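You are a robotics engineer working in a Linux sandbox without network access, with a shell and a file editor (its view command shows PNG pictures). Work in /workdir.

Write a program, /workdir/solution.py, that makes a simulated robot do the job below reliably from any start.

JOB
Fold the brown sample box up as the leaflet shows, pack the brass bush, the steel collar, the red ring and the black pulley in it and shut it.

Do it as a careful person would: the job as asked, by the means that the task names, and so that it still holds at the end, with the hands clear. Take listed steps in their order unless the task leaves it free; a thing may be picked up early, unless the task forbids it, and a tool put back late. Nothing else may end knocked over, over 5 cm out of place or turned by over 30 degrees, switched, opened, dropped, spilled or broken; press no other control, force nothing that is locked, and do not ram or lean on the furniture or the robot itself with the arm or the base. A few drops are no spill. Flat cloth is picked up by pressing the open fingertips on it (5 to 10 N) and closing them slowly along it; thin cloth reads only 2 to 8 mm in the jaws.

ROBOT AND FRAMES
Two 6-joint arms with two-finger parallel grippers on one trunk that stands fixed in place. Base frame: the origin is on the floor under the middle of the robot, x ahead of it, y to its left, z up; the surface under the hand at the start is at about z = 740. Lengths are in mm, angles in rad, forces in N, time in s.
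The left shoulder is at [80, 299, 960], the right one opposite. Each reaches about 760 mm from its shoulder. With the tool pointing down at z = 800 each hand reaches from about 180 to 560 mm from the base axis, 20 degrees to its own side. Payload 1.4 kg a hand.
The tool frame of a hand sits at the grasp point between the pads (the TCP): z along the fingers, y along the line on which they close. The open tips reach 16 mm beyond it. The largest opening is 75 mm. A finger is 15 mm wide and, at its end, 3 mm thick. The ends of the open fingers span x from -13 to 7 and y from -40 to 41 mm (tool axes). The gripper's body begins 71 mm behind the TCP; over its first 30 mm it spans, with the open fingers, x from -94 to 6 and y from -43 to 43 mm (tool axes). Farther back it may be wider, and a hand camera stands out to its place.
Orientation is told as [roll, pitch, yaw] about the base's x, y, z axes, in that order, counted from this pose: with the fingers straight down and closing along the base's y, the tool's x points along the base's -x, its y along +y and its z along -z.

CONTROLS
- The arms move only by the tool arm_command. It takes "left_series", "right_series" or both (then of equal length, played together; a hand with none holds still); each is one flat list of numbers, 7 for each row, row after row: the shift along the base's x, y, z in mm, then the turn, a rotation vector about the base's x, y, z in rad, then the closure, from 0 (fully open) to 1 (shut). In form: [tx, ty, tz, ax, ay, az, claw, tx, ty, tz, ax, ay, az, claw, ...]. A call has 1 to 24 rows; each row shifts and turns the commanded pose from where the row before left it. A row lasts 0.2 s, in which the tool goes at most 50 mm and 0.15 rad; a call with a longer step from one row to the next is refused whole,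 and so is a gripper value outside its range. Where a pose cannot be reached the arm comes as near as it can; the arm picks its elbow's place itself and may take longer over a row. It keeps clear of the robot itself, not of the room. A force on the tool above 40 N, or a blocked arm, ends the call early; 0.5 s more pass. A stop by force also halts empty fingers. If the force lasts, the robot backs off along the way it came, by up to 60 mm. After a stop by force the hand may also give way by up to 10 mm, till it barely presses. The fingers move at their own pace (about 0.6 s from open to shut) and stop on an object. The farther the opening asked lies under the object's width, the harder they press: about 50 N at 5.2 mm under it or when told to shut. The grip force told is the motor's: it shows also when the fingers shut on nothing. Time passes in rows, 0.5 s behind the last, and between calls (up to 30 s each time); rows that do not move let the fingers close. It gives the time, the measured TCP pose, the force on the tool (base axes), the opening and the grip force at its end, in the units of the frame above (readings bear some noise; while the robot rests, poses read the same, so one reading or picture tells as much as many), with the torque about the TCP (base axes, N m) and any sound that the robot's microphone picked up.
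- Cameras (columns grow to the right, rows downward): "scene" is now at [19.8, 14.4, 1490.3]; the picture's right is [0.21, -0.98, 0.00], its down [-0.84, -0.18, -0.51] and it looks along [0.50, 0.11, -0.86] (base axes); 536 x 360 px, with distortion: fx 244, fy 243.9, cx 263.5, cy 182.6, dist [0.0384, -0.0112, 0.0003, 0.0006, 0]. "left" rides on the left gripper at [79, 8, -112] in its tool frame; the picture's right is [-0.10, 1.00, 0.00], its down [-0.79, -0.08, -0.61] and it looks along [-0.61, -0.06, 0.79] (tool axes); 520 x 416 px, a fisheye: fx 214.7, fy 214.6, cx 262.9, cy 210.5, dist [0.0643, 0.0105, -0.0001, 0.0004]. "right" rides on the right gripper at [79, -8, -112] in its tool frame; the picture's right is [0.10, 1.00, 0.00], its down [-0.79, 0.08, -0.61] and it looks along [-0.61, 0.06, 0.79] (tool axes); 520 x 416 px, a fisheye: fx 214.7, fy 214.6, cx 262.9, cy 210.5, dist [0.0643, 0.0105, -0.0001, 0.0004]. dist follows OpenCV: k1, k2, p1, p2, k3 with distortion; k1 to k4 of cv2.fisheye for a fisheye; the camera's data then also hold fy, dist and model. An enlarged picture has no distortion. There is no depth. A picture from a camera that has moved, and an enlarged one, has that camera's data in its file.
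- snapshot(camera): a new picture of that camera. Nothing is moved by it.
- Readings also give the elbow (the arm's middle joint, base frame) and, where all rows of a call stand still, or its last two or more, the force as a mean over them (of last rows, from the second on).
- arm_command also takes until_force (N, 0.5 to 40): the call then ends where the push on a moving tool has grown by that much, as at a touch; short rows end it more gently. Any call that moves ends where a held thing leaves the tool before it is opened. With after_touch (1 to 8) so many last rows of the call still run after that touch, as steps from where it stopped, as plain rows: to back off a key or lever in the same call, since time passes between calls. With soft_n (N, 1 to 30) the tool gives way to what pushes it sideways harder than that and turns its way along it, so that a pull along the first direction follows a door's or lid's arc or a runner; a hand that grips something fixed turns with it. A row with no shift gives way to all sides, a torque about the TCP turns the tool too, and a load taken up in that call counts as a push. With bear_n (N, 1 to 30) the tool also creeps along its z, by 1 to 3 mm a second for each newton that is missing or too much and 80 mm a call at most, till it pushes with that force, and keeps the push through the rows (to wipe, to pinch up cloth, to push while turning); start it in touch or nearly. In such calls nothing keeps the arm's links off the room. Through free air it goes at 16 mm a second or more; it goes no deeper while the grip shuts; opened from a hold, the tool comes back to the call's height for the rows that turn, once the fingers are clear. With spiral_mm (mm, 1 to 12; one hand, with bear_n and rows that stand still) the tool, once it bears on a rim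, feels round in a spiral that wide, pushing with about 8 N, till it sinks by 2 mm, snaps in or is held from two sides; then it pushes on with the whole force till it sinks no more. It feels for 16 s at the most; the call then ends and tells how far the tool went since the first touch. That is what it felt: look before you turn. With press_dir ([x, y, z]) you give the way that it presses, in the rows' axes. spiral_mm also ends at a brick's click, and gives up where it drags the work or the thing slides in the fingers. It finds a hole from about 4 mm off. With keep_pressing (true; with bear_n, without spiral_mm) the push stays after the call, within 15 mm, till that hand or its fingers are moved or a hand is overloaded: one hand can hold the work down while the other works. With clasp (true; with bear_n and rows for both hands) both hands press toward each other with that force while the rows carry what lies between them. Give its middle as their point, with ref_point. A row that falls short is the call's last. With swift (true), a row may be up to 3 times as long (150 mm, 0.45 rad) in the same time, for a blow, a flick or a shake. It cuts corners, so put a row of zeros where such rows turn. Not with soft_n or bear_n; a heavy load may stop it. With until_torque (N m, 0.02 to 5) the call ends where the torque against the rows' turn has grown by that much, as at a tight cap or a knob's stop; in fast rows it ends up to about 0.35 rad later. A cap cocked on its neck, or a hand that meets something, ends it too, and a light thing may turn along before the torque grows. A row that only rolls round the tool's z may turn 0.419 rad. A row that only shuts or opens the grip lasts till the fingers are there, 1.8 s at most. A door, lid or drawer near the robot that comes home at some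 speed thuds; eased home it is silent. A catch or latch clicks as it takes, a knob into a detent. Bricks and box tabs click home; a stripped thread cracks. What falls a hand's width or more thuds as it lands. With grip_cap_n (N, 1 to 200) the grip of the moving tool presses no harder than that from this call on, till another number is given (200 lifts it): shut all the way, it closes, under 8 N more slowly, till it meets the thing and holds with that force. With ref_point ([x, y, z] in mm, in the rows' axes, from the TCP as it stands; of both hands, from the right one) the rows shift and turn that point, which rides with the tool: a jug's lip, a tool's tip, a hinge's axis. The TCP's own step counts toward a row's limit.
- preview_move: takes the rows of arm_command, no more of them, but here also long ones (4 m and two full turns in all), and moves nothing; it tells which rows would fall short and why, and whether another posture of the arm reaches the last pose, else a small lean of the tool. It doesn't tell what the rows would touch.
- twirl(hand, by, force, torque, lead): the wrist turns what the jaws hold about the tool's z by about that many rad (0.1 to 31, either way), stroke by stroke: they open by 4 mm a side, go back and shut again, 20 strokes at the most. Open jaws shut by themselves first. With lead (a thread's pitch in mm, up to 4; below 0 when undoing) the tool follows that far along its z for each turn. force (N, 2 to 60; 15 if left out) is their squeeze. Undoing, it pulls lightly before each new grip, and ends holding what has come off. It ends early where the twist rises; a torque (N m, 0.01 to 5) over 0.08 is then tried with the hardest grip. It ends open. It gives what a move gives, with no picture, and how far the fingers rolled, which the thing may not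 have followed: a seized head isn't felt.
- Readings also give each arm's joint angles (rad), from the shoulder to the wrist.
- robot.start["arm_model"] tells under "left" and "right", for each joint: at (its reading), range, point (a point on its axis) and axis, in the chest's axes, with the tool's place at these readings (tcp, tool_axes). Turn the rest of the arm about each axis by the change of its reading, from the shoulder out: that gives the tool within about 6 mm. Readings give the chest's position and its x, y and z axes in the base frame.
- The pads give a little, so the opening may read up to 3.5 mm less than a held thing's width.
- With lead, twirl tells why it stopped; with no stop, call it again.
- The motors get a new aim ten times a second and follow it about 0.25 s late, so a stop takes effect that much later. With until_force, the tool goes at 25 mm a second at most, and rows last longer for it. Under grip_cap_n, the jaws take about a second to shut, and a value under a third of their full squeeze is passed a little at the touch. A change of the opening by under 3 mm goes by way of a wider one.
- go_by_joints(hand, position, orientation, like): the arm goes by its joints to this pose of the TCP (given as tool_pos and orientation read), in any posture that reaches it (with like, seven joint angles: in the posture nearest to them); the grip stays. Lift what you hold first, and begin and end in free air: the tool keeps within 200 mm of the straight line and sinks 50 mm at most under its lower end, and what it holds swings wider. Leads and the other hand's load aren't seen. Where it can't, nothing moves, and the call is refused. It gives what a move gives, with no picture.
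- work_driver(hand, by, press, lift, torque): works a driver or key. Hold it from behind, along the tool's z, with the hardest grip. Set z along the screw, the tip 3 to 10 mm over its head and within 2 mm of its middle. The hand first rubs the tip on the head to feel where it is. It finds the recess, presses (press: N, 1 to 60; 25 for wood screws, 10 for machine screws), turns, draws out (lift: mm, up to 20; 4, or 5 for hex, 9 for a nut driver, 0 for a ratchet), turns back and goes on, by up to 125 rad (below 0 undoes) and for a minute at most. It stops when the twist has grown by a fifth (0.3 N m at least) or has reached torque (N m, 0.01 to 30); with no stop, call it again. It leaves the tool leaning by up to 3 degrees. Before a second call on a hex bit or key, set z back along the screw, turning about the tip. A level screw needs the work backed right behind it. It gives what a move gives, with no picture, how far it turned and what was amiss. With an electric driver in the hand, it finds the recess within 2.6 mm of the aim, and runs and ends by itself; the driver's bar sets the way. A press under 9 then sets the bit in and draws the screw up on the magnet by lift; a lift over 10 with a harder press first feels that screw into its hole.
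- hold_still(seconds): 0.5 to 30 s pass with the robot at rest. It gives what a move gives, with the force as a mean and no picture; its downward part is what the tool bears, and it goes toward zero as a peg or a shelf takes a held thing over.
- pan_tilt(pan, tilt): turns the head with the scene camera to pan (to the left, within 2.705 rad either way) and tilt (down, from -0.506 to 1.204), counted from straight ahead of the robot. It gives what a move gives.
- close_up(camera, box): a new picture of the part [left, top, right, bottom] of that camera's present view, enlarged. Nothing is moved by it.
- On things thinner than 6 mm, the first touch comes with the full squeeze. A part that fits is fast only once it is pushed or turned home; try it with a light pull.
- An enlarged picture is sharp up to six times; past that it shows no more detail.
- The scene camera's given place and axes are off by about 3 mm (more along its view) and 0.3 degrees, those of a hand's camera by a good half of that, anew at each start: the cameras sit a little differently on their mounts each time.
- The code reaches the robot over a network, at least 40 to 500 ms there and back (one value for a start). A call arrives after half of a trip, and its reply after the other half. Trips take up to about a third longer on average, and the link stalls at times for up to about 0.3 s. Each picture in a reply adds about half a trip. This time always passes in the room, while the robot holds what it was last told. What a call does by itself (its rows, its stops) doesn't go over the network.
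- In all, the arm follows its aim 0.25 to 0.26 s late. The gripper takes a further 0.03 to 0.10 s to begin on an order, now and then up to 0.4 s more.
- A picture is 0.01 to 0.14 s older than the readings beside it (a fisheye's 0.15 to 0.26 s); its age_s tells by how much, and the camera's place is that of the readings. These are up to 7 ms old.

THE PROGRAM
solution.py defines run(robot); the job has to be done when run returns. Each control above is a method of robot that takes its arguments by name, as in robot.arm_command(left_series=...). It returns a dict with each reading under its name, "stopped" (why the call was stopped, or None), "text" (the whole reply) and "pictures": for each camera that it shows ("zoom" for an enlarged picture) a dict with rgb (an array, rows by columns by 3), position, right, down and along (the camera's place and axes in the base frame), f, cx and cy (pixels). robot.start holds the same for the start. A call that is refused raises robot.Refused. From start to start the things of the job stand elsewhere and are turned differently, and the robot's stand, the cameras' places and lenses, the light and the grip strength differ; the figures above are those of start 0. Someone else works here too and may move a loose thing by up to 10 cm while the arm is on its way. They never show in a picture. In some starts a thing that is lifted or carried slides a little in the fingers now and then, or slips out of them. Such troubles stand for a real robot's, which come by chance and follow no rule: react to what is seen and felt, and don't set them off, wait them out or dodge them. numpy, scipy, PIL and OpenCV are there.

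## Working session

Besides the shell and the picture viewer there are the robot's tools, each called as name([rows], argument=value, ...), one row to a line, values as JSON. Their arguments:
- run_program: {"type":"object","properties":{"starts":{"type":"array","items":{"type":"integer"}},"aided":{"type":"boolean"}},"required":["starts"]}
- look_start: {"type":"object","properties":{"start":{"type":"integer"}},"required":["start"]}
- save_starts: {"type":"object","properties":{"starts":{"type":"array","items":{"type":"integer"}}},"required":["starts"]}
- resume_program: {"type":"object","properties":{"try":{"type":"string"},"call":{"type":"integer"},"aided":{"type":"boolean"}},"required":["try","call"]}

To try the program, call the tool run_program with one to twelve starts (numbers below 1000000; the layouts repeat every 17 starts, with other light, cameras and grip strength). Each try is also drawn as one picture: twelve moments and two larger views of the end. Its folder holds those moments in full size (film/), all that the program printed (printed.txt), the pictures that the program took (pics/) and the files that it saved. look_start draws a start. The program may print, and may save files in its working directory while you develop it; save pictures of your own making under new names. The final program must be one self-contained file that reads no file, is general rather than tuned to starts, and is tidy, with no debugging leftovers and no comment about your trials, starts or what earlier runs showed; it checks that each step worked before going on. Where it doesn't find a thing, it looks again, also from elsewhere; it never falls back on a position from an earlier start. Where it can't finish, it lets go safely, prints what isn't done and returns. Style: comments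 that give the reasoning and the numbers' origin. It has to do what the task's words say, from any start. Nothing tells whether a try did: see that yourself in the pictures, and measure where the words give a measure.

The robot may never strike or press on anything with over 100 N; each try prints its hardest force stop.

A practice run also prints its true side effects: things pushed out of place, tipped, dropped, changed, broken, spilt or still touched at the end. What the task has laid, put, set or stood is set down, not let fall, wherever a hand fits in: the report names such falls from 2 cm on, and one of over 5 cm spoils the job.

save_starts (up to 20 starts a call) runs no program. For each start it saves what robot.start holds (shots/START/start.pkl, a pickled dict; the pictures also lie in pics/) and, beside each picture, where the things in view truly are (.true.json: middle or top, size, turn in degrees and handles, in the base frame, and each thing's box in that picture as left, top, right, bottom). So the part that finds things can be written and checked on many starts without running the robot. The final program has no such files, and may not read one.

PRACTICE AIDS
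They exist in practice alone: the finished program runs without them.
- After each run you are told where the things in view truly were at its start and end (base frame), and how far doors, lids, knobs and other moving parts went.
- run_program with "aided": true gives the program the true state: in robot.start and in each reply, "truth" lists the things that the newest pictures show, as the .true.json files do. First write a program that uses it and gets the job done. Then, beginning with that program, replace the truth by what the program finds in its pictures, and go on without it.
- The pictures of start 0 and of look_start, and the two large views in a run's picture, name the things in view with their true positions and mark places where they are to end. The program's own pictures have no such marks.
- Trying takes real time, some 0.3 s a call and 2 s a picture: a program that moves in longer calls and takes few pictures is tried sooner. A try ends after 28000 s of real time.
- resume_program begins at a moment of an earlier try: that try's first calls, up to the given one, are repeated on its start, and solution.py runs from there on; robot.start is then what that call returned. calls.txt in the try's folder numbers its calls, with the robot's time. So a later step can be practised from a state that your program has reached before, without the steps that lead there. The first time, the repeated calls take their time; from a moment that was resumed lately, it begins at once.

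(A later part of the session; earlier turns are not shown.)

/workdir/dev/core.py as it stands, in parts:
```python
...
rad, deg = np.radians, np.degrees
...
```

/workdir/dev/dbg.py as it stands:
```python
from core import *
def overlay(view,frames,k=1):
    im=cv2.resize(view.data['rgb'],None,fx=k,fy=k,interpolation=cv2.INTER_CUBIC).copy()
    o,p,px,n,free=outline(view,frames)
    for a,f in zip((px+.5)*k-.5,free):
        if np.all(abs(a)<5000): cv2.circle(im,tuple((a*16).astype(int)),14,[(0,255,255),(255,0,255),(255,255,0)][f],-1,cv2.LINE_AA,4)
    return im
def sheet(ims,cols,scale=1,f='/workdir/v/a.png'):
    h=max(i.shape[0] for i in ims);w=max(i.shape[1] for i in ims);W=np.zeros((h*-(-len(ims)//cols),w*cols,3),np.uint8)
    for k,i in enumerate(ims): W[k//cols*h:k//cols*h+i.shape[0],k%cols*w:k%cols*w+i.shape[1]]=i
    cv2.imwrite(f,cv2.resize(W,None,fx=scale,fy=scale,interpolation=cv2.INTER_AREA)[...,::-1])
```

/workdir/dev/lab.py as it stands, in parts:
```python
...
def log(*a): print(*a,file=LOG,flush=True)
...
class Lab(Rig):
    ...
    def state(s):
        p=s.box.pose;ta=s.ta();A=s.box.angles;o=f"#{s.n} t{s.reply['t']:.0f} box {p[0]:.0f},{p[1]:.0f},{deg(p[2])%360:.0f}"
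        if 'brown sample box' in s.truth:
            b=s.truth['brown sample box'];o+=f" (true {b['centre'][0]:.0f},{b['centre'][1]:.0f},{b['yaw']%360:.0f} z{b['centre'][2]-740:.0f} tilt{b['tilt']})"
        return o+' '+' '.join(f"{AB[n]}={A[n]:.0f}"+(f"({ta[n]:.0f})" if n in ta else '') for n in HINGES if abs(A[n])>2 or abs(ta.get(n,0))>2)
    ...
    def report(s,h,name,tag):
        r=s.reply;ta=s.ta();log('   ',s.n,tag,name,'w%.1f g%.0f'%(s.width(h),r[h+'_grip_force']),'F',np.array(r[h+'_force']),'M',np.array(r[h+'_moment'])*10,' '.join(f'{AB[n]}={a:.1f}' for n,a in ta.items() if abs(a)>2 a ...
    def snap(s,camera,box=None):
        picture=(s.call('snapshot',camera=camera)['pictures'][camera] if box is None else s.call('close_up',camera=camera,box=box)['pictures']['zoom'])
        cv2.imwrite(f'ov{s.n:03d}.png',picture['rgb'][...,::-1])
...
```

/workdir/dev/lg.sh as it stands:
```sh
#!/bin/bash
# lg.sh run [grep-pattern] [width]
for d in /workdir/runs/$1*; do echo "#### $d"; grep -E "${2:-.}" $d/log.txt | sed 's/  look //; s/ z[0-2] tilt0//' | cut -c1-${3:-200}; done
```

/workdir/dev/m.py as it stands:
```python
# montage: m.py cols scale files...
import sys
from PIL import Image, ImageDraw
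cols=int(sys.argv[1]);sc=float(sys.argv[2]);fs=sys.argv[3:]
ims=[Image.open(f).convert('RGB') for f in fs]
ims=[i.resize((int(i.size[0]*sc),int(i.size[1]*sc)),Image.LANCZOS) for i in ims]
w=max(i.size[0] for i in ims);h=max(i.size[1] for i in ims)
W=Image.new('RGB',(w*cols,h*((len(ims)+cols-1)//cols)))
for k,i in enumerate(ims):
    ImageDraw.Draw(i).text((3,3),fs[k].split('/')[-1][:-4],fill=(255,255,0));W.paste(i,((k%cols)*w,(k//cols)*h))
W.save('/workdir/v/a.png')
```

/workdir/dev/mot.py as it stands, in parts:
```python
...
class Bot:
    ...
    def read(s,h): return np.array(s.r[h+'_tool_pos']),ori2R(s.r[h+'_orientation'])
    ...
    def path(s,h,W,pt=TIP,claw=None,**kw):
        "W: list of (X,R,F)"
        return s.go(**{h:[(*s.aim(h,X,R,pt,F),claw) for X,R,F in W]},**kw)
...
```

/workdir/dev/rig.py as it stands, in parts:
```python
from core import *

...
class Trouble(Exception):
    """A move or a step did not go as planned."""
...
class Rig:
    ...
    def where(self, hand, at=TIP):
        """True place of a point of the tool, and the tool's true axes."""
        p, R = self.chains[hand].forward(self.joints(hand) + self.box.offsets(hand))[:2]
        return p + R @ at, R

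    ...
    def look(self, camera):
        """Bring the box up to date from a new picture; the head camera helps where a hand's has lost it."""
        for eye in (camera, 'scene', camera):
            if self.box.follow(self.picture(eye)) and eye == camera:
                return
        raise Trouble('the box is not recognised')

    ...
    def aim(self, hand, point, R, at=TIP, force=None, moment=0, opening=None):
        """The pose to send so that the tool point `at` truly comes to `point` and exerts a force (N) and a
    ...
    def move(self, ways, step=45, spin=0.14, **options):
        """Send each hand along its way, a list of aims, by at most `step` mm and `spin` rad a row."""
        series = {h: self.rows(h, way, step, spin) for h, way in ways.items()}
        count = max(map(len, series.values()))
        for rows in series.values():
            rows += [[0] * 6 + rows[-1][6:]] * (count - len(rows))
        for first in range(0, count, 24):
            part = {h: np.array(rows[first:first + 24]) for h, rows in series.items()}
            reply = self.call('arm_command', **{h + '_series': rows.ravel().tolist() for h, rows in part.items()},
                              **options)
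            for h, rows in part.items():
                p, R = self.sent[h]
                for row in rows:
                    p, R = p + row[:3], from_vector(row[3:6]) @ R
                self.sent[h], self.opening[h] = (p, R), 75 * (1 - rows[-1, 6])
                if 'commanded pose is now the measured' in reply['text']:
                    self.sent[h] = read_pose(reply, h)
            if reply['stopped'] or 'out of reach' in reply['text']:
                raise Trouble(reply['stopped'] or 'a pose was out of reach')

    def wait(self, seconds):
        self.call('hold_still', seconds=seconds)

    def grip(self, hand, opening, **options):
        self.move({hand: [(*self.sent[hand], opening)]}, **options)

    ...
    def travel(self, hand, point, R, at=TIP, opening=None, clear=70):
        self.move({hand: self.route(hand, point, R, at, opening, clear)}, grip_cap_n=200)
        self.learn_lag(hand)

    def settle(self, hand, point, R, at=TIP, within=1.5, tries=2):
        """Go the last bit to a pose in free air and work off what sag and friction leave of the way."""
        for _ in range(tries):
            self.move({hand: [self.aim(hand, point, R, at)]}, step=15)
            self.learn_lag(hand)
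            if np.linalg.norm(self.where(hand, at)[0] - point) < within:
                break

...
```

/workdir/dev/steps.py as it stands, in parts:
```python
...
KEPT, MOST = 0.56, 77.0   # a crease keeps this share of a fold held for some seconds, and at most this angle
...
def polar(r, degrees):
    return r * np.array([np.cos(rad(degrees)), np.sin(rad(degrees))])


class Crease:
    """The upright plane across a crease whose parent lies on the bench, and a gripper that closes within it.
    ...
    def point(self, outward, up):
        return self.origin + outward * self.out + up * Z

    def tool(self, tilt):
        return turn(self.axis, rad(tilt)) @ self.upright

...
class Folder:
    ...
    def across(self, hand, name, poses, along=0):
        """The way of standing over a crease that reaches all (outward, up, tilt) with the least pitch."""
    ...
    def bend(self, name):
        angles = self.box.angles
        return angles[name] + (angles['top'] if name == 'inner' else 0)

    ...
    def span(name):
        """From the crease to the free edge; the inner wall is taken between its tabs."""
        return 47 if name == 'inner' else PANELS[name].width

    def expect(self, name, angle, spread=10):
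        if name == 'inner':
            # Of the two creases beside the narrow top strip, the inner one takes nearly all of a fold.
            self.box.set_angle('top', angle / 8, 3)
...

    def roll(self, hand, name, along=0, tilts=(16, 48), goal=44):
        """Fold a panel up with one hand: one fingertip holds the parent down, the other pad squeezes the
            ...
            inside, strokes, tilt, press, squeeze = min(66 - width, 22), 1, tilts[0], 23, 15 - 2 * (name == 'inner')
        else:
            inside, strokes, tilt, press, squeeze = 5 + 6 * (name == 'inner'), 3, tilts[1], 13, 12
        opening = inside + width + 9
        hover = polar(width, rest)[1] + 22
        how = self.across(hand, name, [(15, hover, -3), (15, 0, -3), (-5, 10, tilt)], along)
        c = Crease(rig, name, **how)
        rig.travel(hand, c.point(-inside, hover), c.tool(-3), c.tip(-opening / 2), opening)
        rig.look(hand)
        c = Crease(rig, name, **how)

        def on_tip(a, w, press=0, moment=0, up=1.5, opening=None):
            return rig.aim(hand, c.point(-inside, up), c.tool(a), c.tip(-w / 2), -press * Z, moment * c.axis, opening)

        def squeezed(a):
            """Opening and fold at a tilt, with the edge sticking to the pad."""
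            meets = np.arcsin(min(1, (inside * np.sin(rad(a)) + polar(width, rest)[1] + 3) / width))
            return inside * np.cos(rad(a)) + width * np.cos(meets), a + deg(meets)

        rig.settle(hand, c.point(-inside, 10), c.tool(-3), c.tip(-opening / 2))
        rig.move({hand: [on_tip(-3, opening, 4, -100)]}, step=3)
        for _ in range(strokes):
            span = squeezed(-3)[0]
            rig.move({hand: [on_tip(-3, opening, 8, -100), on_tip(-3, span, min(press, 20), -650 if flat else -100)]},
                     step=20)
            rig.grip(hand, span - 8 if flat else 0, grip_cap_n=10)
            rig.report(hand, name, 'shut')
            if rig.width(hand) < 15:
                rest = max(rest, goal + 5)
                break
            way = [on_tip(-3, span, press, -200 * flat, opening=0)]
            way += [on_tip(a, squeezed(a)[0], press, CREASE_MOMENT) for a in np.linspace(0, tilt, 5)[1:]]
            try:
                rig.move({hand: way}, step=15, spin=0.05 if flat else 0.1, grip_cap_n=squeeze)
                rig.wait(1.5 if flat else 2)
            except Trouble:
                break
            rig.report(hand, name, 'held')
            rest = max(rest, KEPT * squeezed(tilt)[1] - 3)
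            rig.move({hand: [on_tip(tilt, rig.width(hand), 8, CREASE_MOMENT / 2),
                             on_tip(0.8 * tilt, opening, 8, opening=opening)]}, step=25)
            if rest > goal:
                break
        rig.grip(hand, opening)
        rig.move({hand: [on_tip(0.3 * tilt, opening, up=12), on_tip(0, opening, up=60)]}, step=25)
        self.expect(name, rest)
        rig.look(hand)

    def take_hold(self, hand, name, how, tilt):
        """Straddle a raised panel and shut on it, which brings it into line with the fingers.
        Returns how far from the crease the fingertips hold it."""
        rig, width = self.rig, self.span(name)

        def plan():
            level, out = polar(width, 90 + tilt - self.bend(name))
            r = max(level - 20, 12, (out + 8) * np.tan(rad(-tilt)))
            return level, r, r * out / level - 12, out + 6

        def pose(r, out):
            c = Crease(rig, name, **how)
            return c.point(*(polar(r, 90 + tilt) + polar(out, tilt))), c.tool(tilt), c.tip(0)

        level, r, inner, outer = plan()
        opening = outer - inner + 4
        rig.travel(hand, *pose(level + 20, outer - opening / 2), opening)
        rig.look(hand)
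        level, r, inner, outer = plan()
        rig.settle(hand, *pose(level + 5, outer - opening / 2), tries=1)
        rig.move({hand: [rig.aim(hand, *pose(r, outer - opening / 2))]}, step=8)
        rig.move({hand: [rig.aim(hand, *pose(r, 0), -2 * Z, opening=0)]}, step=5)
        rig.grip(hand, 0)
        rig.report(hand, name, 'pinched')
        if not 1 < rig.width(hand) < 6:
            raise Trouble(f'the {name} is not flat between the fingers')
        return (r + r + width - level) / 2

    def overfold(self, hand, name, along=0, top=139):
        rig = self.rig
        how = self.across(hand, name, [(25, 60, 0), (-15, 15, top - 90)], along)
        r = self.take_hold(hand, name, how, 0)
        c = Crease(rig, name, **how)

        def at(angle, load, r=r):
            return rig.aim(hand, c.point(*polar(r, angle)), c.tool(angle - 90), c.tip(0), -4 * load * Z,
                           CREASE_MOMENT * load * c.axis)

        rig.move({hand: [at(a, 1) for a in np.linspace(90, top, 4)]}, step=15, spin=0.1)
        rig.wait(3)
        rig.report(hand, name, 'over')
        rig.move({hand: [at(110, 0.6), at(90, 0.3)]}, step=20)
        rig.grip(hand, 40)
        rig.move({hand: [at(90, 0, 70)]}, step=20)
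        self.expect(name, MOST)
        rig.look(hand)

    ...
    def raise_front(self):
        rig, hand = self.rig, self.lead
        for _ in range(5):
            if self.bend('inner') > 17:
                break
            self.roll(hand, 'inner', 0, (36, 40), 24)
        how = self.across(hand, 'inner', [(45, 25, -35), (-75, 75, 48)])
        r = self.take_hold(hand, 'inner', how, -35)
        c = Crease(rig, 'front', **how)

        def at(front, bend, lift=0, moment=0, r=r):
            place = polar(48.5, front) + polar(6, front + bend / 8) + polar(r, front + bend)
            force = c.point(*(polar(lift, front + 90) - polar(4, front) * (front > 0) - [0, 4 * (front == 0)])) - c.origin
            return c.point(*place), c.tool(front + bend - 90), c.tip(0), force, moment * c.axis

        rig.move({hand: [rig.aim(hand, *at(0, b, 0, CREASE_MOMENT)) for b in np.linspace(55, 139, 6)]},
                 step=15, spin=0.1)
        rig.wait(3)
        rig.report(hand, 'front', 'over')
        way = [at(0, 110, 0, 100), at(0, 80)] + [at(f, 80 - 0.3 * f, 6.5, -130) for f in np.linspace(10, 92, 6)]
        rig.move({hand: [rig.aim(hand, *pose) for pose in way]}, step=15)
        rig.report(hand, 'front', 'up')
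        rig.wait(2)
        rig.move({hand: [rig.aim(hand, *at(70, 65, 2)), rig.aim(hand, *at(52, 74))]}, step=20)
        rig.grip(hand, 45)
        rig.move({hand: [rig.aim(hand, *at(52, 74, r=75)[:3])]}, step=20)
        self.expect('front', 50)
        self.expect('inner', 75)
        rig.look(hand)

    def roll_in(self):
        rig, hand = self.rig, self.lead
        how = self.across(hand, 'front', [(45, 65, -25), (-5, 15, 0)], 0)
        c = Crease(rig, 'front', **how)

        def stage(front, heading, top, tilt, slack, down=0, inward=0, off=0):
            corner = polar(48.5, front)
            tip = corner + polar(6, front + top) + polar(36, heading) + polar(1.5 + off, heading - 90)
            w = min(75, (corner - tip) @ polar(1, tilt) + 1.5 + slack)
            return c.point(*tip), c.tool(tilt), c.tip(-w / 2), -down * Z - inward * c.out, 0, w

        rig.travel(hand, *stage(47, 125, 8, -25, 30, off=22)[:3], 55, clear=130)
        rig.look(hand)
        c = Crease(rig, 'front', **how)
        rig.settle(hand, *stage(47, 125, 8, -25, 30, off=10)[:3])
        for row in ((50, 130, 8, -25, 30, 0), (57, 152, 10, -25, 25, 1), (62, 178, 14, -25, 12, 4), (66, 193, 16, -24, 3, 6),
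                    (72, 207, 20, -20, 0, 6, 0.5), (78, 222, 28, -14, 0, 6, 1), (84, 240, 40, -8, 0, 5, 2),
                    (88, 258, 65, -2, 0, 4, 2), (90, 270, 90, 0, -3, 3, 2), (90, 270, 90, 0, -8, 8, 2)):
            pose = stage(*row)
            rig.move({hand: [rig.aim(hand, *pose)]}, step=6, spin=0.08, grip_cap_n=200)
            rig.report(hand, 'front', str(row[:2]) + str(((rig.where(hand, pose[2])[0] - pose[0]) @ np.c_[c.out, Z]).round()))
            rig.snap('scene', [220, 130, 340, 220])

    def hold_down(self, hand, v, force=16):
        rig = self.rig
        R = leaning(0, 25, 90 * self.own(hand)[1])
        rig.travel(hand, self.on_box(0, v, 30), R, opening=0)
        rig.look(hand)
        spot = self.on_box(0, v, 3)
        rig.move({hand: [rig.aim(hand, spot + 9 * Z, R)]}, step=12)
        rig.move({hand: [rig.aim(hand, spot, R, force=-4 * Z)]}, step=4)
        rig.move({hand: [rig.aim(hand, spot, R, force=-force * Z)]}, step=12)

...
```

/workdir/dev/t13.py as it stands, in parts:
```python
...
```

```bash
cd /workdir
python3 - <<'E'
s=open('dev/rig.py').read()
s=s.replace('''            if reply['stopped'] or 'out of reach' in reply['text']:
                raise''','''            short = np.array(re.findall(r'short by ([\\d.]+) mm and ([\\d.]+) rad', reply['text']) or [[0, 0]], float)
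            if reply['stopped'] or (short.max(0) > [2, 0.12]).any():
                raise''')
s=s.replace('from core import *','import re\nfrom core import *')
open('dev/rig.py','w').write(s)

s=open('dev/steps.py').read()
s=s.replace('''        rig.look(hand)
        c = Crease(rig, name, **how)

        def on_tip''','''        rig.look(hand)
        if abs(self.bend(name) - rest) > 6 or flat and self.bend(name) > 6:
            return
        c = Crease(rig, name, **how)

        def on_tip''')
s=s.replace('''            rig.move({hand: [on_tip(-3, opening, 8, -100), on_tip(-3, span, min(press, 20), -650 if flat else -100)]},
                     step=20)
''','''            # A moment brings the outer tip down on the bench too; eased again, it lets that tip slide.
            moments = (-650, -650, -300) if flat else (-100,)
            rig.move({hand: [on_tip(-3, opening, 8, -100)] + [on_tip(-3, span, min(press, 20), m) for m in moments]},
                     step=20)
''')
s=s.replace('''            rest = max(rest, KEPT * squeezed(tilt)[1] - 3)
''','''            slipped = rig.width(hand) < 15
            rest = max(rest, KEPT * squeezed(tilt * (0.5 if slipped and flat else 1))[1] - 3)
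''')
a=s.index('    def take_hold');b=s.index('    def overfold')
s=s[:a]+'''    def take_hold(self, hand, name, how, tilt):
        """Straddle a raised panel and shut on it, which brings it into line with the fingers.
        Returns how far from the crease the fingertips hold it; None if a close look finds it too low."""
        rig, width = self.rig, self.span(name)

        def plan():
            level, out = polar(width, 90 + tilt - self.bend(name))
            r = max(level - 19, 12, (out + 8) * np.tan(rad(-tilt)))
            return level, r, r * out / level - 12, out + 6

        def pose(r, out):
            c = Crease(rig, name, **how)
            return c.point(*(polar(r, 90 + tilt) + polar(out, tilt))), c.tool(tilt), c.tip(0)

        level, r, inner, outer = plan()
        opening = outer - inner + 4
        rig.travel(hand, *pose(level + 20, outer - opening / 2), opening)
        rig.look(hand)
        level, r, inner, outer = plan()
        if level - r < 9:
            return None
        middle = outer - opening / 2
        rig.settle(hand, *pose(level + 5, middle), tries=1)
        rig.move({hand: [rig.aim(hand, *pose(r, middle))]}, step=8)
        # The edge rises as the panel comes into line and takes the pad along: shut by steps, and rise with it.
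        rise = 0.6 * (width - level)
        rig.move({hand: [rig.aim(hand, *pose(r + rise * k ** 2, middle * (1 - k)), opening=opening * (1 - k) + 4 * k)
                         for k in np.linspace(0, 1, 7)[1:]]}, step=8)
        rig.grip(hand, 0)
        rig.report(hand, name, 'pinched')
        if not 1 < rig.width(hand) < 6:
            raise Trouble(f'the {name} is not flat between the fingers')
        return r + rise

'''+s[b:]
s=s.replace('''        r = self.take_hold(hand, name, how, 0)
''','''        r = self.take_hold(hand, name, how, 0)
        if r is None:
            return
''')
s=s.replace('''        for _ in range(5):
            if self.bend('inner') > 17:
                break
            self.roll(hand, 'inner', 0, (36, 40), 24)
        how = self.across(hand, 'inner', [(45, 25, -35), (-75, 75, 48)])
        r = self.take_hold(hand, 'inner', how, -35)
''','''        how = self.across(hand, 'inner', [(45, 25, -35), (-75, 75, 48)])
        for _ in range(8):
            if self.bend('inner') < 17:
                self.roll(hand, 'inner', 0, (36, 40), 24)
            elif r := self.take_hold(hand, 'inner', how, -35):
                break
        else:
            raise Trouble('the inner wall does not come up')
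''')
a=s.index('    def roll_in(self):');b=s.index('    def hold_down')
s=s[:a]+'''    def roll_in(self):
        rig, hand = self.rig, self.lead
        how = self.across(hand, 'front', [(45, 55, -45), (-5, 15, 0)], 0)
        c = Crease(rig, 'front', **how)

        def stage(front, heading, top, down=0, inward=0, off=0, slack=0):
            tip = polar(48.5, front) + polar(6, front + top) + polar(36, heading) + polar(1.5 + off, heading - 90)
            line = polar(min(36, tip[1]), front) + polar(1.5 + slack, front - 90) - tip
            w = min(75, np.hypot(*line))
            tilt = max(-48, deg(np.arctan2(line[1], line[0])))
            return c.point(*(tip + line)), c.tool(tilt), c.tip(w / 2), -down * Z - inward * c.out, 0, w

        rig.travel(hand, *stage(62, 140, 8, off=14, slack=28)[:3], 70, clear=130)
        rig.look(hand)
        c = Crease(rig, 'front', **how)
        rig.settle(hand, *stage(62, 140, 8, off=14, slack=18)[:3])
        for row in ((66, 144, 8, 0, 1.5, 10), (82, 160, 8, 0, 3, 4), (83, 172, 10, 3, 2), (83, 186, 14, 7, 0), (83, 200, 18, 9, 0),
                    (83, 214, 24, 9, 0), (84, 228, 30, 8, 1), (86, 242, 42, 6, 2),
                    (88, 258, 65, 4, 2), (90, 270, 90, 3, 2, 0, -3), (90, 270, 90, 8, 2, 0, -8)):
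            pose = stage(*row)
            rig.move({hand: [rig.aim(hand, *pose)]}, step=6, spin=0.08, grip_cap_n=200)
            rig.report(hand, 'front', str(row[:2]) + str(((rig.where(hand, pose[2])[0] - pose[0]) @ np.c_[c.out, Z]).round()))
            rig.snap('scene', [210, 130, 330, 220] if hand == 'left' else [240, 130, 360, 220])

'''+s[b:]
open('dev/steps.py','w').write(s)
E
cat > solution.py <<'E'
import sys
sys.path.insert(0,'/workdir/dev')
from lab import *
from steps import *
@guarded
def run(g,j):
    j.raise_front();log('== front',g.state());j.roll_in()
E
```

```text
(no output)
```

resume_program(try="039_start11", call=151, aided=true)

```text
start 11: the program ran to its end; ended at 523 s after 99 calls; force stops 0; side effects: sample box lid is still touched; picture: runs/040_start11/film.png
truly, at the start (base frame, mm): brown sample box middle [439.0, -64.0, 741.0], turned 21.0 degrees; brass bush middle [475.0, 361.0, 750.0], turned -2.0 degrees; brown sample box inside top [438.0, -62.0, 743.0], turned 21.0 degrees; steel collar middle [533.0, -351.0, 748.0], turned -146.0 degrees; red ring middle [325.0, -337.0, 749.0], turned 52.0 degrees; black pulley middle [552.0, 215.0, 749.0], turned -129.0 degrees; brown sample box left side middle [331.0, -105.0, 741.0], turned to 0.0 degrees (shut 90.0, open 0.0); brown sample box left front ear middle [367.0, -201.0, 741.0], turned to -0.0 degrees (shut 90.0, open 0.0); brown sample box left back ear middle [296.0, -11.0, 741.0], turned to 0.0 degrees (shut 90.0, open 0.0); brown sample box front wall middle [474.0, -158.0, 741.0], turned to -0.0 degrees (shut 90.0, open 0.0); brown sample box wall top middle [484.0, -184.0, 741.0], turned to -0.0 degrees (shut 90.0, open 0.0); brown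 sample box inner wall middle [493.0, -209.0, 741.0], turned to 0.0 degrees (shut 90.0, open 0.0); brown sample box back wall middle [404.0, 30.0, 741.0], turned to -0.0 degrees (shut 90.0, open 0.0); brown sample box left lid wing middle [270.0, 86.0, 741.0], turned to 0.0 degrees (shut 90.0, open 0.0); brown sample box lid flap middle [338.0, 205.0, 741.0], turned to 0.0 degrees (shut 90.0, open 0.0); brown sample box right side middle [547.0, -23.0, 741.0], turned to 0.0 degrees (shut 90.0, open 0.0)
truly, at the end (base frame, mm): brown sample box middle [398.0, -107.0, 742.0], turned -3.0 degrees; brass bush middle [475.0, 361.0, 750.0], turned -2.0 degrees; brown sample box inside top [398.0, -105.0, 743.0], turned -3.0 degrees; steel collar middle [533.0, -351.0, 748.0], turned -146.0 degrees; red ring middle [325.0, -337.0, 749.0], turned 52.0 degrees; black pulley middle [552.0, 215.0, 749.0], turned -129.0 degrees; brown sample box lid flap middle [411.0, 180.0, 742.0], turned to 0.3 degrees (shut 90.0, open 0.0); brown sample box lid middle [407.0, 89.0, 741.0], turned to 0.1 degrees (shut 90.0, open 0.0); brown sample box inner wall middle [391.0, -262.0, 742.0], turned to 0.0 degrees (shut 90.0, open 0.0); brown sample box wall top middle [392.0, -235.0, 742.0], turned to 0.8 degrees (shut 90.0, open 0.0); brown sample box front wall middle [394.0, -207.0, 742.0], turned to 0.0 degrees (shut 90.0, open 0.0); brown sample box right front ear middle [462.0, -189.0, 770.0], turned to 77.0 degrees (shut 90.0, open 0.0); brown sample box left front ear middle [327.0, -183.0, 771.0], turned to 78.1 degrees (shut 90.0, open 0.0); brown sample box left lid wing middle [302.0, 97.0, 742.0], turned to 0.4 degrees (shut 90.0, open 0.0); brown sample box right lid wing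 middle [512.0, 88.0, 742.0], turned to 0.2 degrees (shut 90.0, open 0.0); brown sample box back wall middle [402.0, -6.0, 742.0], turned to -0.2 degrees (shut 90.0, open 0.0)
truly, parts that move: brown sample box left side turns from 90 (shut) to 0 (open) degrees: 0 at the start, 0 to 137.1 on the way, 78.9 at the end; brown sample box left front ear turns from 90 (shut) to 0 (open) degrees: -0 at the start, -3.6 to 137.4 on the way, 78.1 at the end; brown sample box left back ear turns from 90 (shut) to 0 (open) degrees: 0 at the start, -3.8 to 134.6 on the way, 76.8 at the end; brown sample box front wall turns from 90 (shut) to 0 (open) degrees: -0 at the start, -0 to 0.6 on the way, 0 at the end; brown sample box wall top turns from 90 (shut) to 0 (open) degrees: -0 at the start, -0.2 to 0.8 on the way, 0.8 at the end; brown sample box inner wall turns from 90 (shut) to 0 (open) degrees: 0 at the start, 0 to 0.3 on the way, 0 at the end; brown sample box back wall turns from 90 (shut) to 0 (open) degrees: -0 at the start, -1.4 to 0.4 on the way, -0.2 at the end; brown sample box left lid wing turns from 90 (shut) to 0 (open) degrees: 0 at the start, 0 to 0.5 on the way, 0.4 at the end
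```

```bash
cd /workdir; dev/lg.sh 040 . 130 | sed 's/ s+=.*//' | head -40; sed -n 152,162p runs/040_start11/calls.txt; python3 dev/t13.py 040_start11 right 153 154 155 156 157 158 159 160 | grep -v pts; python3 dev/m.py 2 1 runs/040_start11/ov153.png runs/037_start0/ov211.png
```

```text
#### /workdir/runs/040_start11
resumed 0.93 /workdir/runs/039_start11/state.pkl call 151
right 1.00 125 d0 #153 t316 box 396,-106,358 (true 398,-106,357)
    158 shut inner w73.1 g6 F [-1.  -0.4 21.7] M [ 0.7  0.5 -0.2] 
    160 held inner w0.0 g34 F [ 0.7  4.4 17.3] M [-0.3  0.6 -0.5] 
right 1.00 149 d0 #164 t340 box 397,-107,357 (true 398,-106,357)
right 0.99 124 d0 #166 t343 box 397,-107,357 (true 398,-106,357)
    170 shut inner w73.3 g8 F [ 0.  -1.6 22.4] M [2.  0.7 0.3] 
    172 held inner w0.0 g31 F [-1.   3.8 18.2] M [-0.6  0.6 -0.1] 
right 1.00 147 d0 #176 t366 box 397,-108,357 (true 398,-106,357)
right 0.99 132 d0 #178 t369 box 397,-108,357 (true 398,-106,357)
    183 shut inner w72.9 g8 F [-0.5 -0.4 21.9] M [1.4 0.8 0.2] 
    185 held inner w0.0 g0 F [-1.6  3.8 17.6] M [-0.3  0.2 -0.2] 
right 1.00 148 d0 #189 t394 box 397,-108,357 (true 398,-106,357)
right 1.00 133 d0 #191 t396 box 397,-108,357 (true 398,-106,357)
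    195 shut inner w73.3 g8 F [-0.6 -1.  23.1] M [0.9 0.6 0.5] 
    197 held inner w0.0 g0 F [-0.6  5.9 18.1] M [-0.2  0.1 -0.1] 
right 1.00 149 d0 #201 t419 box 397,-108,357 (true 398,-106,357)
right 0.99 134 d0 #203 t422 box 397,-108,357 (true 398,-106,357)
    207 shut inner w71.3 g8 F [-1.5 -0.2 22.3] M [0.8 0.6 0.1] 
    209 held inner w0.0 g40 F [-0.2  5.9 18.9] M [-0.2  1.  -0.4] 
right 1.00 149 d0 #213 t444 box 398,-108,357 (true 398,-106,357)
right 0.99 126 d0 #215 t447 box 398,-108,357 (true 398,-106,357)
    219 shut inner w72.9 g7 F [ 0.7 -0.1 21.3] M [1.1 0.8 0.2] 
    221 held inner w0.0 g24 F [-0.5  5.  17.2] M [0.  0.6 0. ] 
right 1.00 150 d0 #225 t470 box 397,-108,357 (true 398,-106,357)
right 0.98 132 d0 #227 t472 box 398,-108,357 (true 398,-106,357)
    231 shut inner w73.3 g7 F [-1.4 -0.2 22.4] M [ 1.1  0.4 -0.5] 
    233 held inner w0.0 g19 F [ 0.1  4.8 19.2] M [-0.6  0.5  0. ] 
right 1.00 151 d0 #237 t495 box 398,-108,357 (true 398,-107,357)
right 1.00 134 d0 #239 t498 box 397,-108,357 (true 398,-107,357)
    244 shut inner w73.1 g6 F [-0.5  0.  21. ] M [0.5 0.6 0.1] 
    246 held inner w0.0 g41 F [-0.8  4.  17.4] M [-0.6  0.2  0. ] 
right 1.00 154 d0 #250 t522 box 397,-108,357 (true 398,-107,357)
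Traceback (most recent call last):
  File "/workdir/dev/lab.py", line 68, in run
    try: f(g,job)
  File "solution.py", line 7, in run
    j.raise_front();log('== front',g.state());j.roll_in()
  File "/workdir/dev/steps.py", line 266, in raise_front
152 316.3 s arm_command
153 316.8 s snapshot
154 318.3 s arm_command
155 319.5 s arm_command
156 321.9 s arm_command
157 323.9 s arm_command
158 329.8 s arm_command
159 333.1 s arm_command
160 335.6 s hold_still
161 337.4 s arm_command
162 338.5 s arm_command
153 q [0.13 0.39 2.25 0.14 1.58 0.15] tip(box) [   7. -147.   24.] z [ 0.34  0.05 -0.94] x [-0.94  0.01 -0.34] cmd-meas [-3. -1. -2.] [0. 0. 0.]
154 q [0.12 0.43 2.27 0.07 1.58 0.15] tip(box) [   4. -149.    9.] z [ 0.34  0.05 -0.94] x [-0.94  0.01 -0.34] cmd-meas [-1. -1. -0.] [ 0.  0. -0.]
155 q [0.12 0.43 2.27 0.07 1.57 0.15] tip(box) [   4. -150.    9.] z [ 0.34  0.05 -0.94] x [-0.94  0.02 -0.34] cmd-meas [ 0. -1.  1.] [ 0. -0. -0.]
156 q [0.12 0.45 2.27 0.07 1.58 0.15] tip(box) [   3. -151.    4.] z [ 0.33  0.05 -0.94] x [-0.94  0.02 -0.33] cmd-meas [-9. -2. -9.] [-1.  2. -0.]
157 q [0.13 0.45 2.27 0.08 1.6  0.15] tip(box) [   1. -150.    1.] z [ 0.32  0.03 -0.95] x [-0.95  0.01 -0.32] cmd-meas [-56. -13. -31.] [-3. 11. -0.]
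158 q [0.13 0.46 2.27 0.08 1.6  0.15] tip(box) [   1. -150.    1.] z [ 0.32  0.03 -0.95] x [-0.95  0.01 -0.32] cmd-meas [-56. -13. -31.] [-3. 11. -0.]
159 q [0.51 0.68 1.94 0.48 2.23 0.4 ] tip(box) [   2. -123.   12.] z [ 0.33 -0.51 -0.79] x [-0.94 -0.2  -0.27] cmd-meas [-31.  -2. -40.] [ 4.  7. -2.]
160 q [0.51 0.69 1.94 0.45 2.18 0.41] tip(box) [   2. -113.    4.] z [ 0.33 -0.47 -0.82] x [-0.95 -0.18 -0.27] cmd-meas [-31. -11. -33.] [ 1.  6. -2.]
[[-2.58 -1.54  0.03 -1.54  0.03 -2.06]
 [ 3.02  2.06  3.05  1.54  3.11  2.06]]
```

View /workdir/v/a.png

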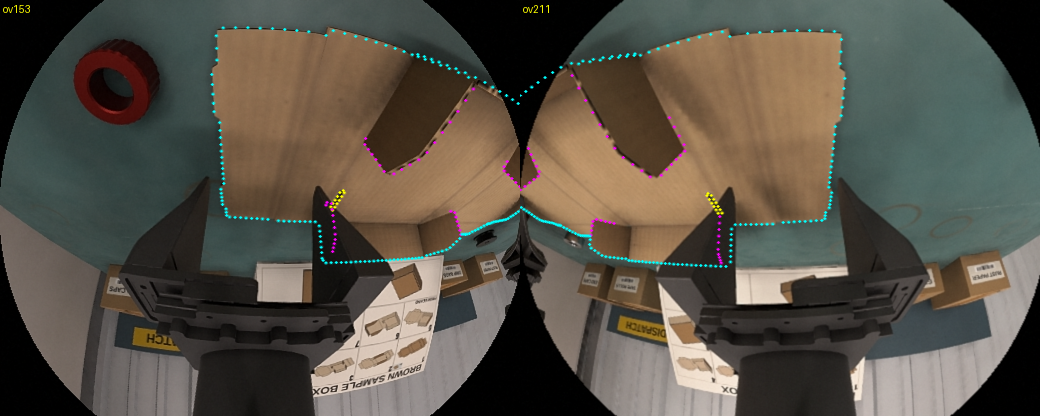

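```bash
cd /workdir; python3 - <<'E'
s=open('dev/steps.py').read()
a=s.index('            # A moment brings the outer tip');b=s.index('            if rig.width(hand) < 15:\n                rest = max(rest, goal')
s=s[:a]+'''            rig.move({hand: [on_tip(-3, opening, 8, -100)]}, step=20)
            # A moment brings the outer tip down on the bench too; it is eased till that tip slides to the edge.
            for moment in (-650, -300, 0, 250) if flat else (-100,):
                rig.move({hand: [on_tip(-3, span, min(press, 20), moment)]}, step=20)
                rig.grip(hand, span - 8 if flat else 0, grip_cap_n=10)
                rig.report(hand, name, 'shut')
                if rig.width(hand) < span + 2:
                    break
'''+s[b:]
s=s.replace("way = [on_tip(-3, span, press, -200 * flat, opening=0)]","way = [on_tip(-3, span, press, max(moment, -200) * flat, opening=0)] * (1 + 2 * flat)")
open('dev/steps.py','w').write(s)
E
```

```text
(no output)
```

resume_program(try="039_start11", call=151, aided=true)

```text
start 11: the program ran to its end; ended at 420 s after 54 calls; force stops 0; side effects: sample box roll is still touched; picture: runs/041_start11/film.png
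truly, at the start (base frame, mm): brown sample box middle [439.0, -64.0, 741.0], turned 21.0 degrees; brass bush middle [475.0, 361.0, 750.0], turned -2.0 degrees; brown sample box inside top [438.0, -62.0, 743.0], turned 21.0 degrees; steel collar middle [533.0, -351.0, 748.0], turned -146.0 degrees; red ring middle [325.0, -337.0, 749.0], turned 52.0 degrees; black pulley middle [552.0, 215.0, 749.0], turned -129.0 degrees; brown sample box left side middle [331.0, -105.0, 741.0], turned to 0.0 degrees (shut 90.0, open 0.0); brown sample box left front ear middle [367.0, -201.0, 741.0], turned to -0.0 degrees (shut 90.0, open 0.0); brown sample box left back ear middle [296.0, -11.0, 741.0], turned to 0.0 degrees (shut 90.0, open 0.0); brown sample box front wall middle [474.0, -158.0, 741.0], turned to -0.0 degrees (shut 90.0, open 0.0); brown sample box wall top middle [484.0, -184.0, 741.0], turned to -0.0 degrees (shut 90.0, open 0.0); brown sample box inner wall middle [493.0, -209.0, 741.0], turned to 0.0 degrees (shut 90.0, open 0.0); brown sample box back wall middle [404.0, 30.0, 741.0], turned to -0.0 degrees (shut 90.0, open 0.0); brown sample box left lid wing middle [270.0, 86.0, 741.0], turned to 0.0 degrees (shut 90.0, open 0.0); brown sample box lid flap middle [338.0, 205.0, 741.0], turned to 0.0 degrees (shut 90.0, open 0.0); brown sample box right side middle [547.0, -23.0, 741.0], turned to 0.0 degrees (shut 90.0, open 0.0)
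truly, at the end (base frame, mm): brown sample box middle [398.0, -107.0, 742.0], turned -2.0 degrees; brass bush middle [475.0, 361.0, 750.0], turned -2.0 degrees; brown sample box inside top [399.0, -105.0, 743.0], turned -2.0 degrees; steel collar middle [533.0, -351.0, 748.0], turned -146.0 degrees; red ring middle [325.0, -337.0, 749.0], turned 52.0 degrees; black pulley middle [552.0, 215.0, 749.0], turned -129.0 degrees; brown sample box inner wall middle [395.0, -212.0, 801.0], turned to 71.6 degrees (shut 90.0, open 0.0); brown sample box wall top middle [394.0, -220.0, 778.0], turned to 0.3 degrees (shut 90.0, open 0.0); brown sample box front wall middle [395.0, -200.0, 758.0], turned to 44.3 degrees (shut 90.0, open 0.0); brown sample box lid flap middle [409.0, 180.0, 742.0], turned to 0.3 degrees (shut 90.0, open 0.0); brown sample box lid middle [405.0, 90.0, 741.0], turned to 0.0 degrees (shut 90.0, open 0.0); brown sample box left front ear middle [326.0, -183.0, 772.0], turned to 78.4 degrees (shut 90.0, open 0.0); brown sample box right front ear middle [466.0, -189.0, 772.0], turned to 77.3 degrees (shut 90.0, open 0.0); brown sample box left lid wing middle [300.0, 96.0, 742.0], turned to 0.4 degrees (shut 90.0, open 0.0); brown sample box right lid wing middle [511.0, 89.0, 742.0], turned to 0.2 degrees (shut 90.0, open 0.0); brown sample box left side middle [301.0, -103.0, 765.0], turned to 75.5 degrees (shut 90.0, open 0.0)
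truly, parts that move: brown sample box left side turns from 90 (shut) to 0 (open) degrees: 0 at the start, 0 to 79.1 on the way, 75.5 at the end; brown sample box left front ear turns from 90 (shut) to 0 (open) degrees: -0 at the start, -0 to 104.3 on the way, 78.4 at the end; brown sample box left back ear turns from 90 (shut) to 0 (open) degrees: 0 at the start, 0 to 76.8 on the way, 76.8 at the end; brown sample box front wall turns from 90 (shut) to 0 (open) degrees: -0 at the start, -0.3 to 93.6 on the way, 44.3 at the end; brown sample box wall top turns from 90 (shut) to 0 (open) degrees: -0 at the start, -0.1 to 20.5 on the way, 0.3 at the end; brown sample box inner wall turns from 90 (shut) to 0 (open) degrees: 0 at the start, 0 to 124.6 on the way, 71.6 at the end; brown sample box back wall turns from 90 (shut) to 0 (open) degrees: -0 at the start, -1.2 to -0 on the way, -0.3 at the end; brown sample box left lid wing turns from 90 (shut) to 0 (open) degrees: 0 at the start, 0 to 0.4 on the way, 0.4 at the end
```

```bash
cd /workdir; dev/lg.sh 041 . 190 | sed 's/ be[+-]=[^ ]*//g' | head -50
```

```text
#### /workdir/runs/041_start11
resumed 0.0 /workdir/runs/040_start11/state.pkl call 151
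right 0.98 132 d0 #153 t316 box 396,-107,358 (true 398,-106,357) s+=81(80) fe+=78(77) s-=79(79) fe-=78(78)
    159 shut inner w72.9 g6 F [-1.5  0.4 21.4] M [-1.3  0.8  0.7] 
    161 shut inner w71.6 g7 F [-1.6  1.  22.1] M [ 0.3  0.2 -0.2] 
    163 shut inner w68.0 g8 F [ 0.3  0.8 21.7] M [ 1.7  0.6 -0.4] 
    165 shut inner w65.5 g6 F [-0.2  1.7 20.4] M [ 3.7  0.5 -0.4] 
    167 held inner w47.0 g15 F [ 1.5 -0.1 19.6] M [ 2.6  0.3 -0.1] to=15.0 in=29.4
right 0.99 147 d0 #171 t349 box 397,-107,357 (true 398,-106,357) to=2(4) in=12(11) s+=81(80) fe+=78(77) s-=79(79) fe-=78(78)
right 1.00 135 d0 #173 t352 box 397,-107,357 (true 398,-106,357) to=2(4) in=12(11) s+=81(80) fe+=78(77) s-=79(79) fe-=78(78)
    178 shut inner w51.1 g6 F [-0.4 -0.6 15.5] M [ 1.1  0.2 -0.4] to=3.9 in=10.8
    180 held inner w45.2 g8 F [-0.7 -0.2 12.9] M [ 1.8 -1.2 -1.1] to=15.9 in=46.1
right 1.00 148 d0 #184 t375 box 397,-108,357 (true 398,-106,357) to=3(5) in=23(21) s+=81(80) fe+=78(77) s-=79(79) fe-=78(78)
right 1.00 199 d0 #186 t379 box 396,-108,357 (true 398,-106,357) to=3(5) in=22(21) s+=81(80) fe+=78(77) s-=79(79) fe-=78(78)
    190 pinched inner w2.2 g55 F [ 0.3 -0.3  1.7] M [ 1.4 -0.1  0.9] to=13.9 in=39.1
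    192 over front w2.2 g55 F [-1.5  0.2  3.3] M [ 0.2 -0.9 -1. ] s-=79.0 fe-=78.2 to=15.0 in=124.6 s+=80.2 fe+=77.1
    193 up front w2.2 g55 F [-2.7 -6.8  4.6] M [-2.6  0.   0.4] s-=75.9 fe-=104.1 fr=93.6 to=6.1 in=45.7 s+=76.2 fe+=104.4
right 0.98 118 d0 #198 t408 box 393,-106,358 (true 400,-106,358) fr=51(51) to=9(6) in=67(71) s+=81(76) fe+=78(77) s-=79(76) fe-=78(78)
== front #198 t408 box 393,-106,358 (true 400,-106,358) fr=51(51) to=9(6) in=67(71) s+=81(76) fe+=78(77) s-=79(76) fe-=78(78)
right 0.97 136 d0 #200 t413 box 393,-106,358 (true 400,-106,358) fr=49(51) to=9(6) in=70(71) s+=81(76) fe+=78(77) s-=79(76) fe-=78(78)
    203 (66, 144)[5. 1.] front w51.7 g5 F [-0.5 -4.1  1.4] M [-2.1 -0.2  0.2] s-=75.5 fe-=78.8 fr=57.6 to=3.7 in=67.6 s+=76.0 fe+=78.7
   > 205 stopped in row 3 (right hand): the held thing left the tool; the commanded pose is now the measured one
Traceback (most recent call last):
  File "/workdir/dev/lab.py", line 68, in run
    try: f(g,job)
  File "solution.py", line 7, in run
    j.raise_front();log('== front',g.state());j.roll_in()
  File "/workdir/dev/steps.py", line 311, in roll_in
    rig.move({hand: [rig.aim(hand, *pose)]}, step=6, spin=0.08, grip_cap_n=200)
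  File "/workdir/dev/rig.py", line 116, in move
    raise Trouble(reply['stopped'] or 'a pose was out of reach')
rig.Trouble: stopped in row 3 (right hand): the held thing left the tool; the commanded pose is now the measured one
END #205 t420 box 393,-106,358 (true 398,-107,358) fr=49(44) to=9(0) in=70(74) s+=81(76) fe+=78(77) s-=79(76) fe-=78(78)
```

```bash
cd /workdir; python3 - <<'E'
s=open('dev/steps.py').read()
a=s.index('    def roll_in(self):');b=s.index('    def hold_down')
s=s[:a]+'''    def roll_in(self):
        rig, hand = self.rig, self.lead
        how = self.across(hand, 'front', [(45, 55, -42), (-5, 15, 0)], 0)
        c = Crease(rig, 'front', **how)

        def behind(front, inward=0, off=0, w=72):
            place = polar(36, front) + polar(1.5 + off, front - 90)
            return c.point(*place), c.tool(-42), c.tip(w / 2), -inward * c.out, 0, w

        def stage(front, heading, top, down=0, inward=0, slack=0):
            tip = polar(48.5, front) + polar(6, front + top) + polar(36, heading) + polar(1.5, heading - 90)
            line = polar(min(36, tip[1]), front) + polar(1.5 + slack, front - 90) - tip
            w, tilt = np.hypot(*line), deg(np.arctan2(line[1], line[0]))
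            return c.point(*(tip + line)), c.tool(tilt), c.tip(w / 2), -down * Z - inward * c.out, 0, w

        rig.travel(hand, *behind(62, off=32)[:3], 72, clear=130)
        rig.look(hand)
        c = Crease(rig, 'front', **how)
        rig.settle(hand, *behind(62, off=22)[:3])
        way = [behind(64, 1.5), behind(80, 3), behind(80, 3, w=50)] + [stage(*row) for row in (
            (81, 172, 10, 3, 2), (82, 186, 14, 7, 0), (83, 200, 18, 9, 0), (83, 214, 24, 9, 0), (84, 228, 30, 8, 1),
            (86, 242, 42, 6, 2), (88, 258, 65, 4, 2), (90, 270, 90, 3, 2, -3), (90, 270, 90, 8, 2, -8))]
        for pose in way:
            rig.push(hand, [rig.aim(hand, *pose)], step=6, spin=0.08, grip_cap_n=200)
            rig.report(hand, 'front', '%.0f' % pose[5] + str(((rig.where(hand, pose[2])[0] - pose[0]) @ np.c_[c.out, Z]).round()))
            rig.snap('scene', [210, 130, 330, 220] if hand == 'left' else [260, 150, 380, 240])

'''+s[b:]
s=s.replace("np.linspace(10, 92, 6)","np.linspace(10, 76, 5)").replace("[rig.aim(hand, *at(70, 65, 2)), rig.aim(hand, *at(52, 74))]","[rig.aim(hand, *at(60, 65, 2)), rig.aim(hand, *at(44, 74))]").replace("at(52, 74, r=75)","at(44, 74, r=75)").replace("self.expect('front', 50)","self.expect('front', 42)")
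open('dev/steps.py','w').write(s)
s=open('dev/rig.py').read()
s=s.replace('''    def wait(self''','''    def push(self, hand, way, **options):
        """A move on which card may spring out of the jaws: that stops the robot, but here it is no loss."""
        for _ in range(4):
            try:
                return self.move({hand: way}, **options)
            except Trouble as trouble:
                if 'left the tool' not in str(trouble):
                    raise
                way = way[-1:]

    def wait(self''')
open('dev/rig.py','w').write(s)
E
```

```text
(no output)
```

resume_program(try="039_start11", call=151, aided=true)

```text
start 11: the program ran to its end; ended at 437 s after 69 calls; force stops 0; side effects: sample box roll is still touched; sample box inner is still touched; sample box lid is still touched; picture: runs/042_start11/film.png
truly, at the start (base frame, mm): brown sample box middle [439.0, -64.0, 741.0], turned 21.0 degrees; brass bush middle [475.0, 361.0, 750.0], turned -2.0 degrees; brown sample box inside top [438.0, -62.0, 743.0], turned 21.0 degrees; steel collar middle [533.0, -351.0, 748.0], turned -146.0 degrees; red ring middle [325.0, -337.0, 749.0], turned 52.0 degrees; black pulley middle [552.0, 215.0, 749.0], turned -129.0 degrees; brown sample box left side middle [331.0, -105.0, 741.0], turned to 0.0 degrees (shut 90.0, open 0.0); brown sample box left front ear middle [367.0, -201.0, 741.0], turned to -0.0 degrees (shut 90.0, open 0.0); brown sample box left back ear middle [296.0, -11.0, 741.0], turned to 0.0 degrees (shut 90.0, open 0.0); brown sample box front wall middle [474.0, -158.0, 741.0], turned to -0.0 degrees (shut 90.0, open 0.0); brown sample box wall top middle [484.0, -184.0, 741.0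], turned to -0.0 degrees (shut 90.0, open 0.0); brown sample box inner wall middle [493.0, -209.0, 741.0], turned to 0.0 degrees (shut 90.0, open 0.0); brown sample box back wall middle [404.0, 30.0, 741.0], turned to -0.0 degrees (shut 90.0, open 0.0); brown sample box left lid wing middle [270.0, 86.0, 741.0], turned to 0.0 degrees (shut 90.0, open 0.0); brown sample box lid flap middle [338.0, 205.0, 741.0], turned to 0.0 degrees (shut 90.0, open 0.0); brown sample box right side middle [547.0, -23.0, 741.0], turned to 0.0 degrees (shut 90.0, open 0.0)
truly, at the end (base frame, mm): brown sample box middle [399.0, -106.0, 741.0], turned -2.0 degrees; brass bush middle [475.0, 361.0, 750.0], turned -2.0 degrees; brown sample box inside top [399.0, -104.0, 743.0], turned -2.0 degrees; steel collar middle [533.0, -351.0, 748.0], turned -146.0 degrees; red ring middle [325.0, -337.0, 749.0], turned 52.0 degrees; black pulley middle [552.0, 215.0, 749.0], turned -129.0 degrees; brown sample box wall top middle [396.0, -181.0, 793.0], turned to 14.3 degrees (shut 90.0, open 0.0); brown sample box inner wall middle [397.0, -165.0, 778.0], turned to 123.3 degrees (shut 90.0, open 0.0); brown sample box front wall middle [396.0, -182.0, 766.0], turned to 90.6 degrees (shut 90.0, open 0.0); brown sample box lid flap middle [411.0, 181.0, 742.0], turned to 0.3 degrees (shut 90.0, open 0.0); brown sample box lid middle [407.0, 90.0, 741.0], turned to -0.0 degrees (shut 90.0, open 0.0); brown sample box left front ear middle [332.0, -176.0, 768.0], turned to 90.5 degrees (shut 90.0, open 0.0); brown sample box right front ear middle [460.0, -182.0, 768.0], turned to 90.5 degrees (shut 90.0, open 0.0); brown sample box left lid wing middle [302.0, 97.0, 742.0], turned to 0.4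 degrees (shut 90.0, open 0.0); brown sample box right lid wing middle [512.0, 89.0, 742.0], turned to 0.2 degrees (shut 90.0, open 0.0); brown sample box left side middle [306.0, -102.0, 766.0], turned to 85.4 degrees (shut 90.0, open 0.0)
truly, parts that move: brown sample box left side turns from 90 (shut) to 0 (open) degrees: 0 at the start, 0 to 85.4 on the way, 85.4 at the end; brown sample box left front ear turns from 90 (shut) to 0 (open) degrees: -0 at the start, -0 to 101.1 on the way, 90.5 at the end; brown sample box left back ear turns from 90 (shut) to 0 (open) degrees: 0 at the start, 0 to 76.8 on the way, 76.8 at the end; brown sample box front wall turns from 90 (shut) to 0 (open) degrees: -0 at the start, -1.7 to 92.6 on the way, 90.6 at the end; brown sample box wall top turns from 90 (shut) to 0 (open) degrees: -0 at the start, -0.1 to 26.2 on the way, 14.3 at the end; brown sample box inner wall turns from 90 (shut) to 0 (open) degrees: 0 at the start, 0 to 123.3 on the way, 123.3 at the end; brown sample box back wall turns from 90 (shut) to 0 (open) degrees: -0 at the start, -1.2 to -0 on the way, -0 at the end; brown sample box left lid wing turns from 90 (shut) to 0 (open) degrees: 0 at the start, 0 to 0.4 on the way, 0.4 at the end
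```

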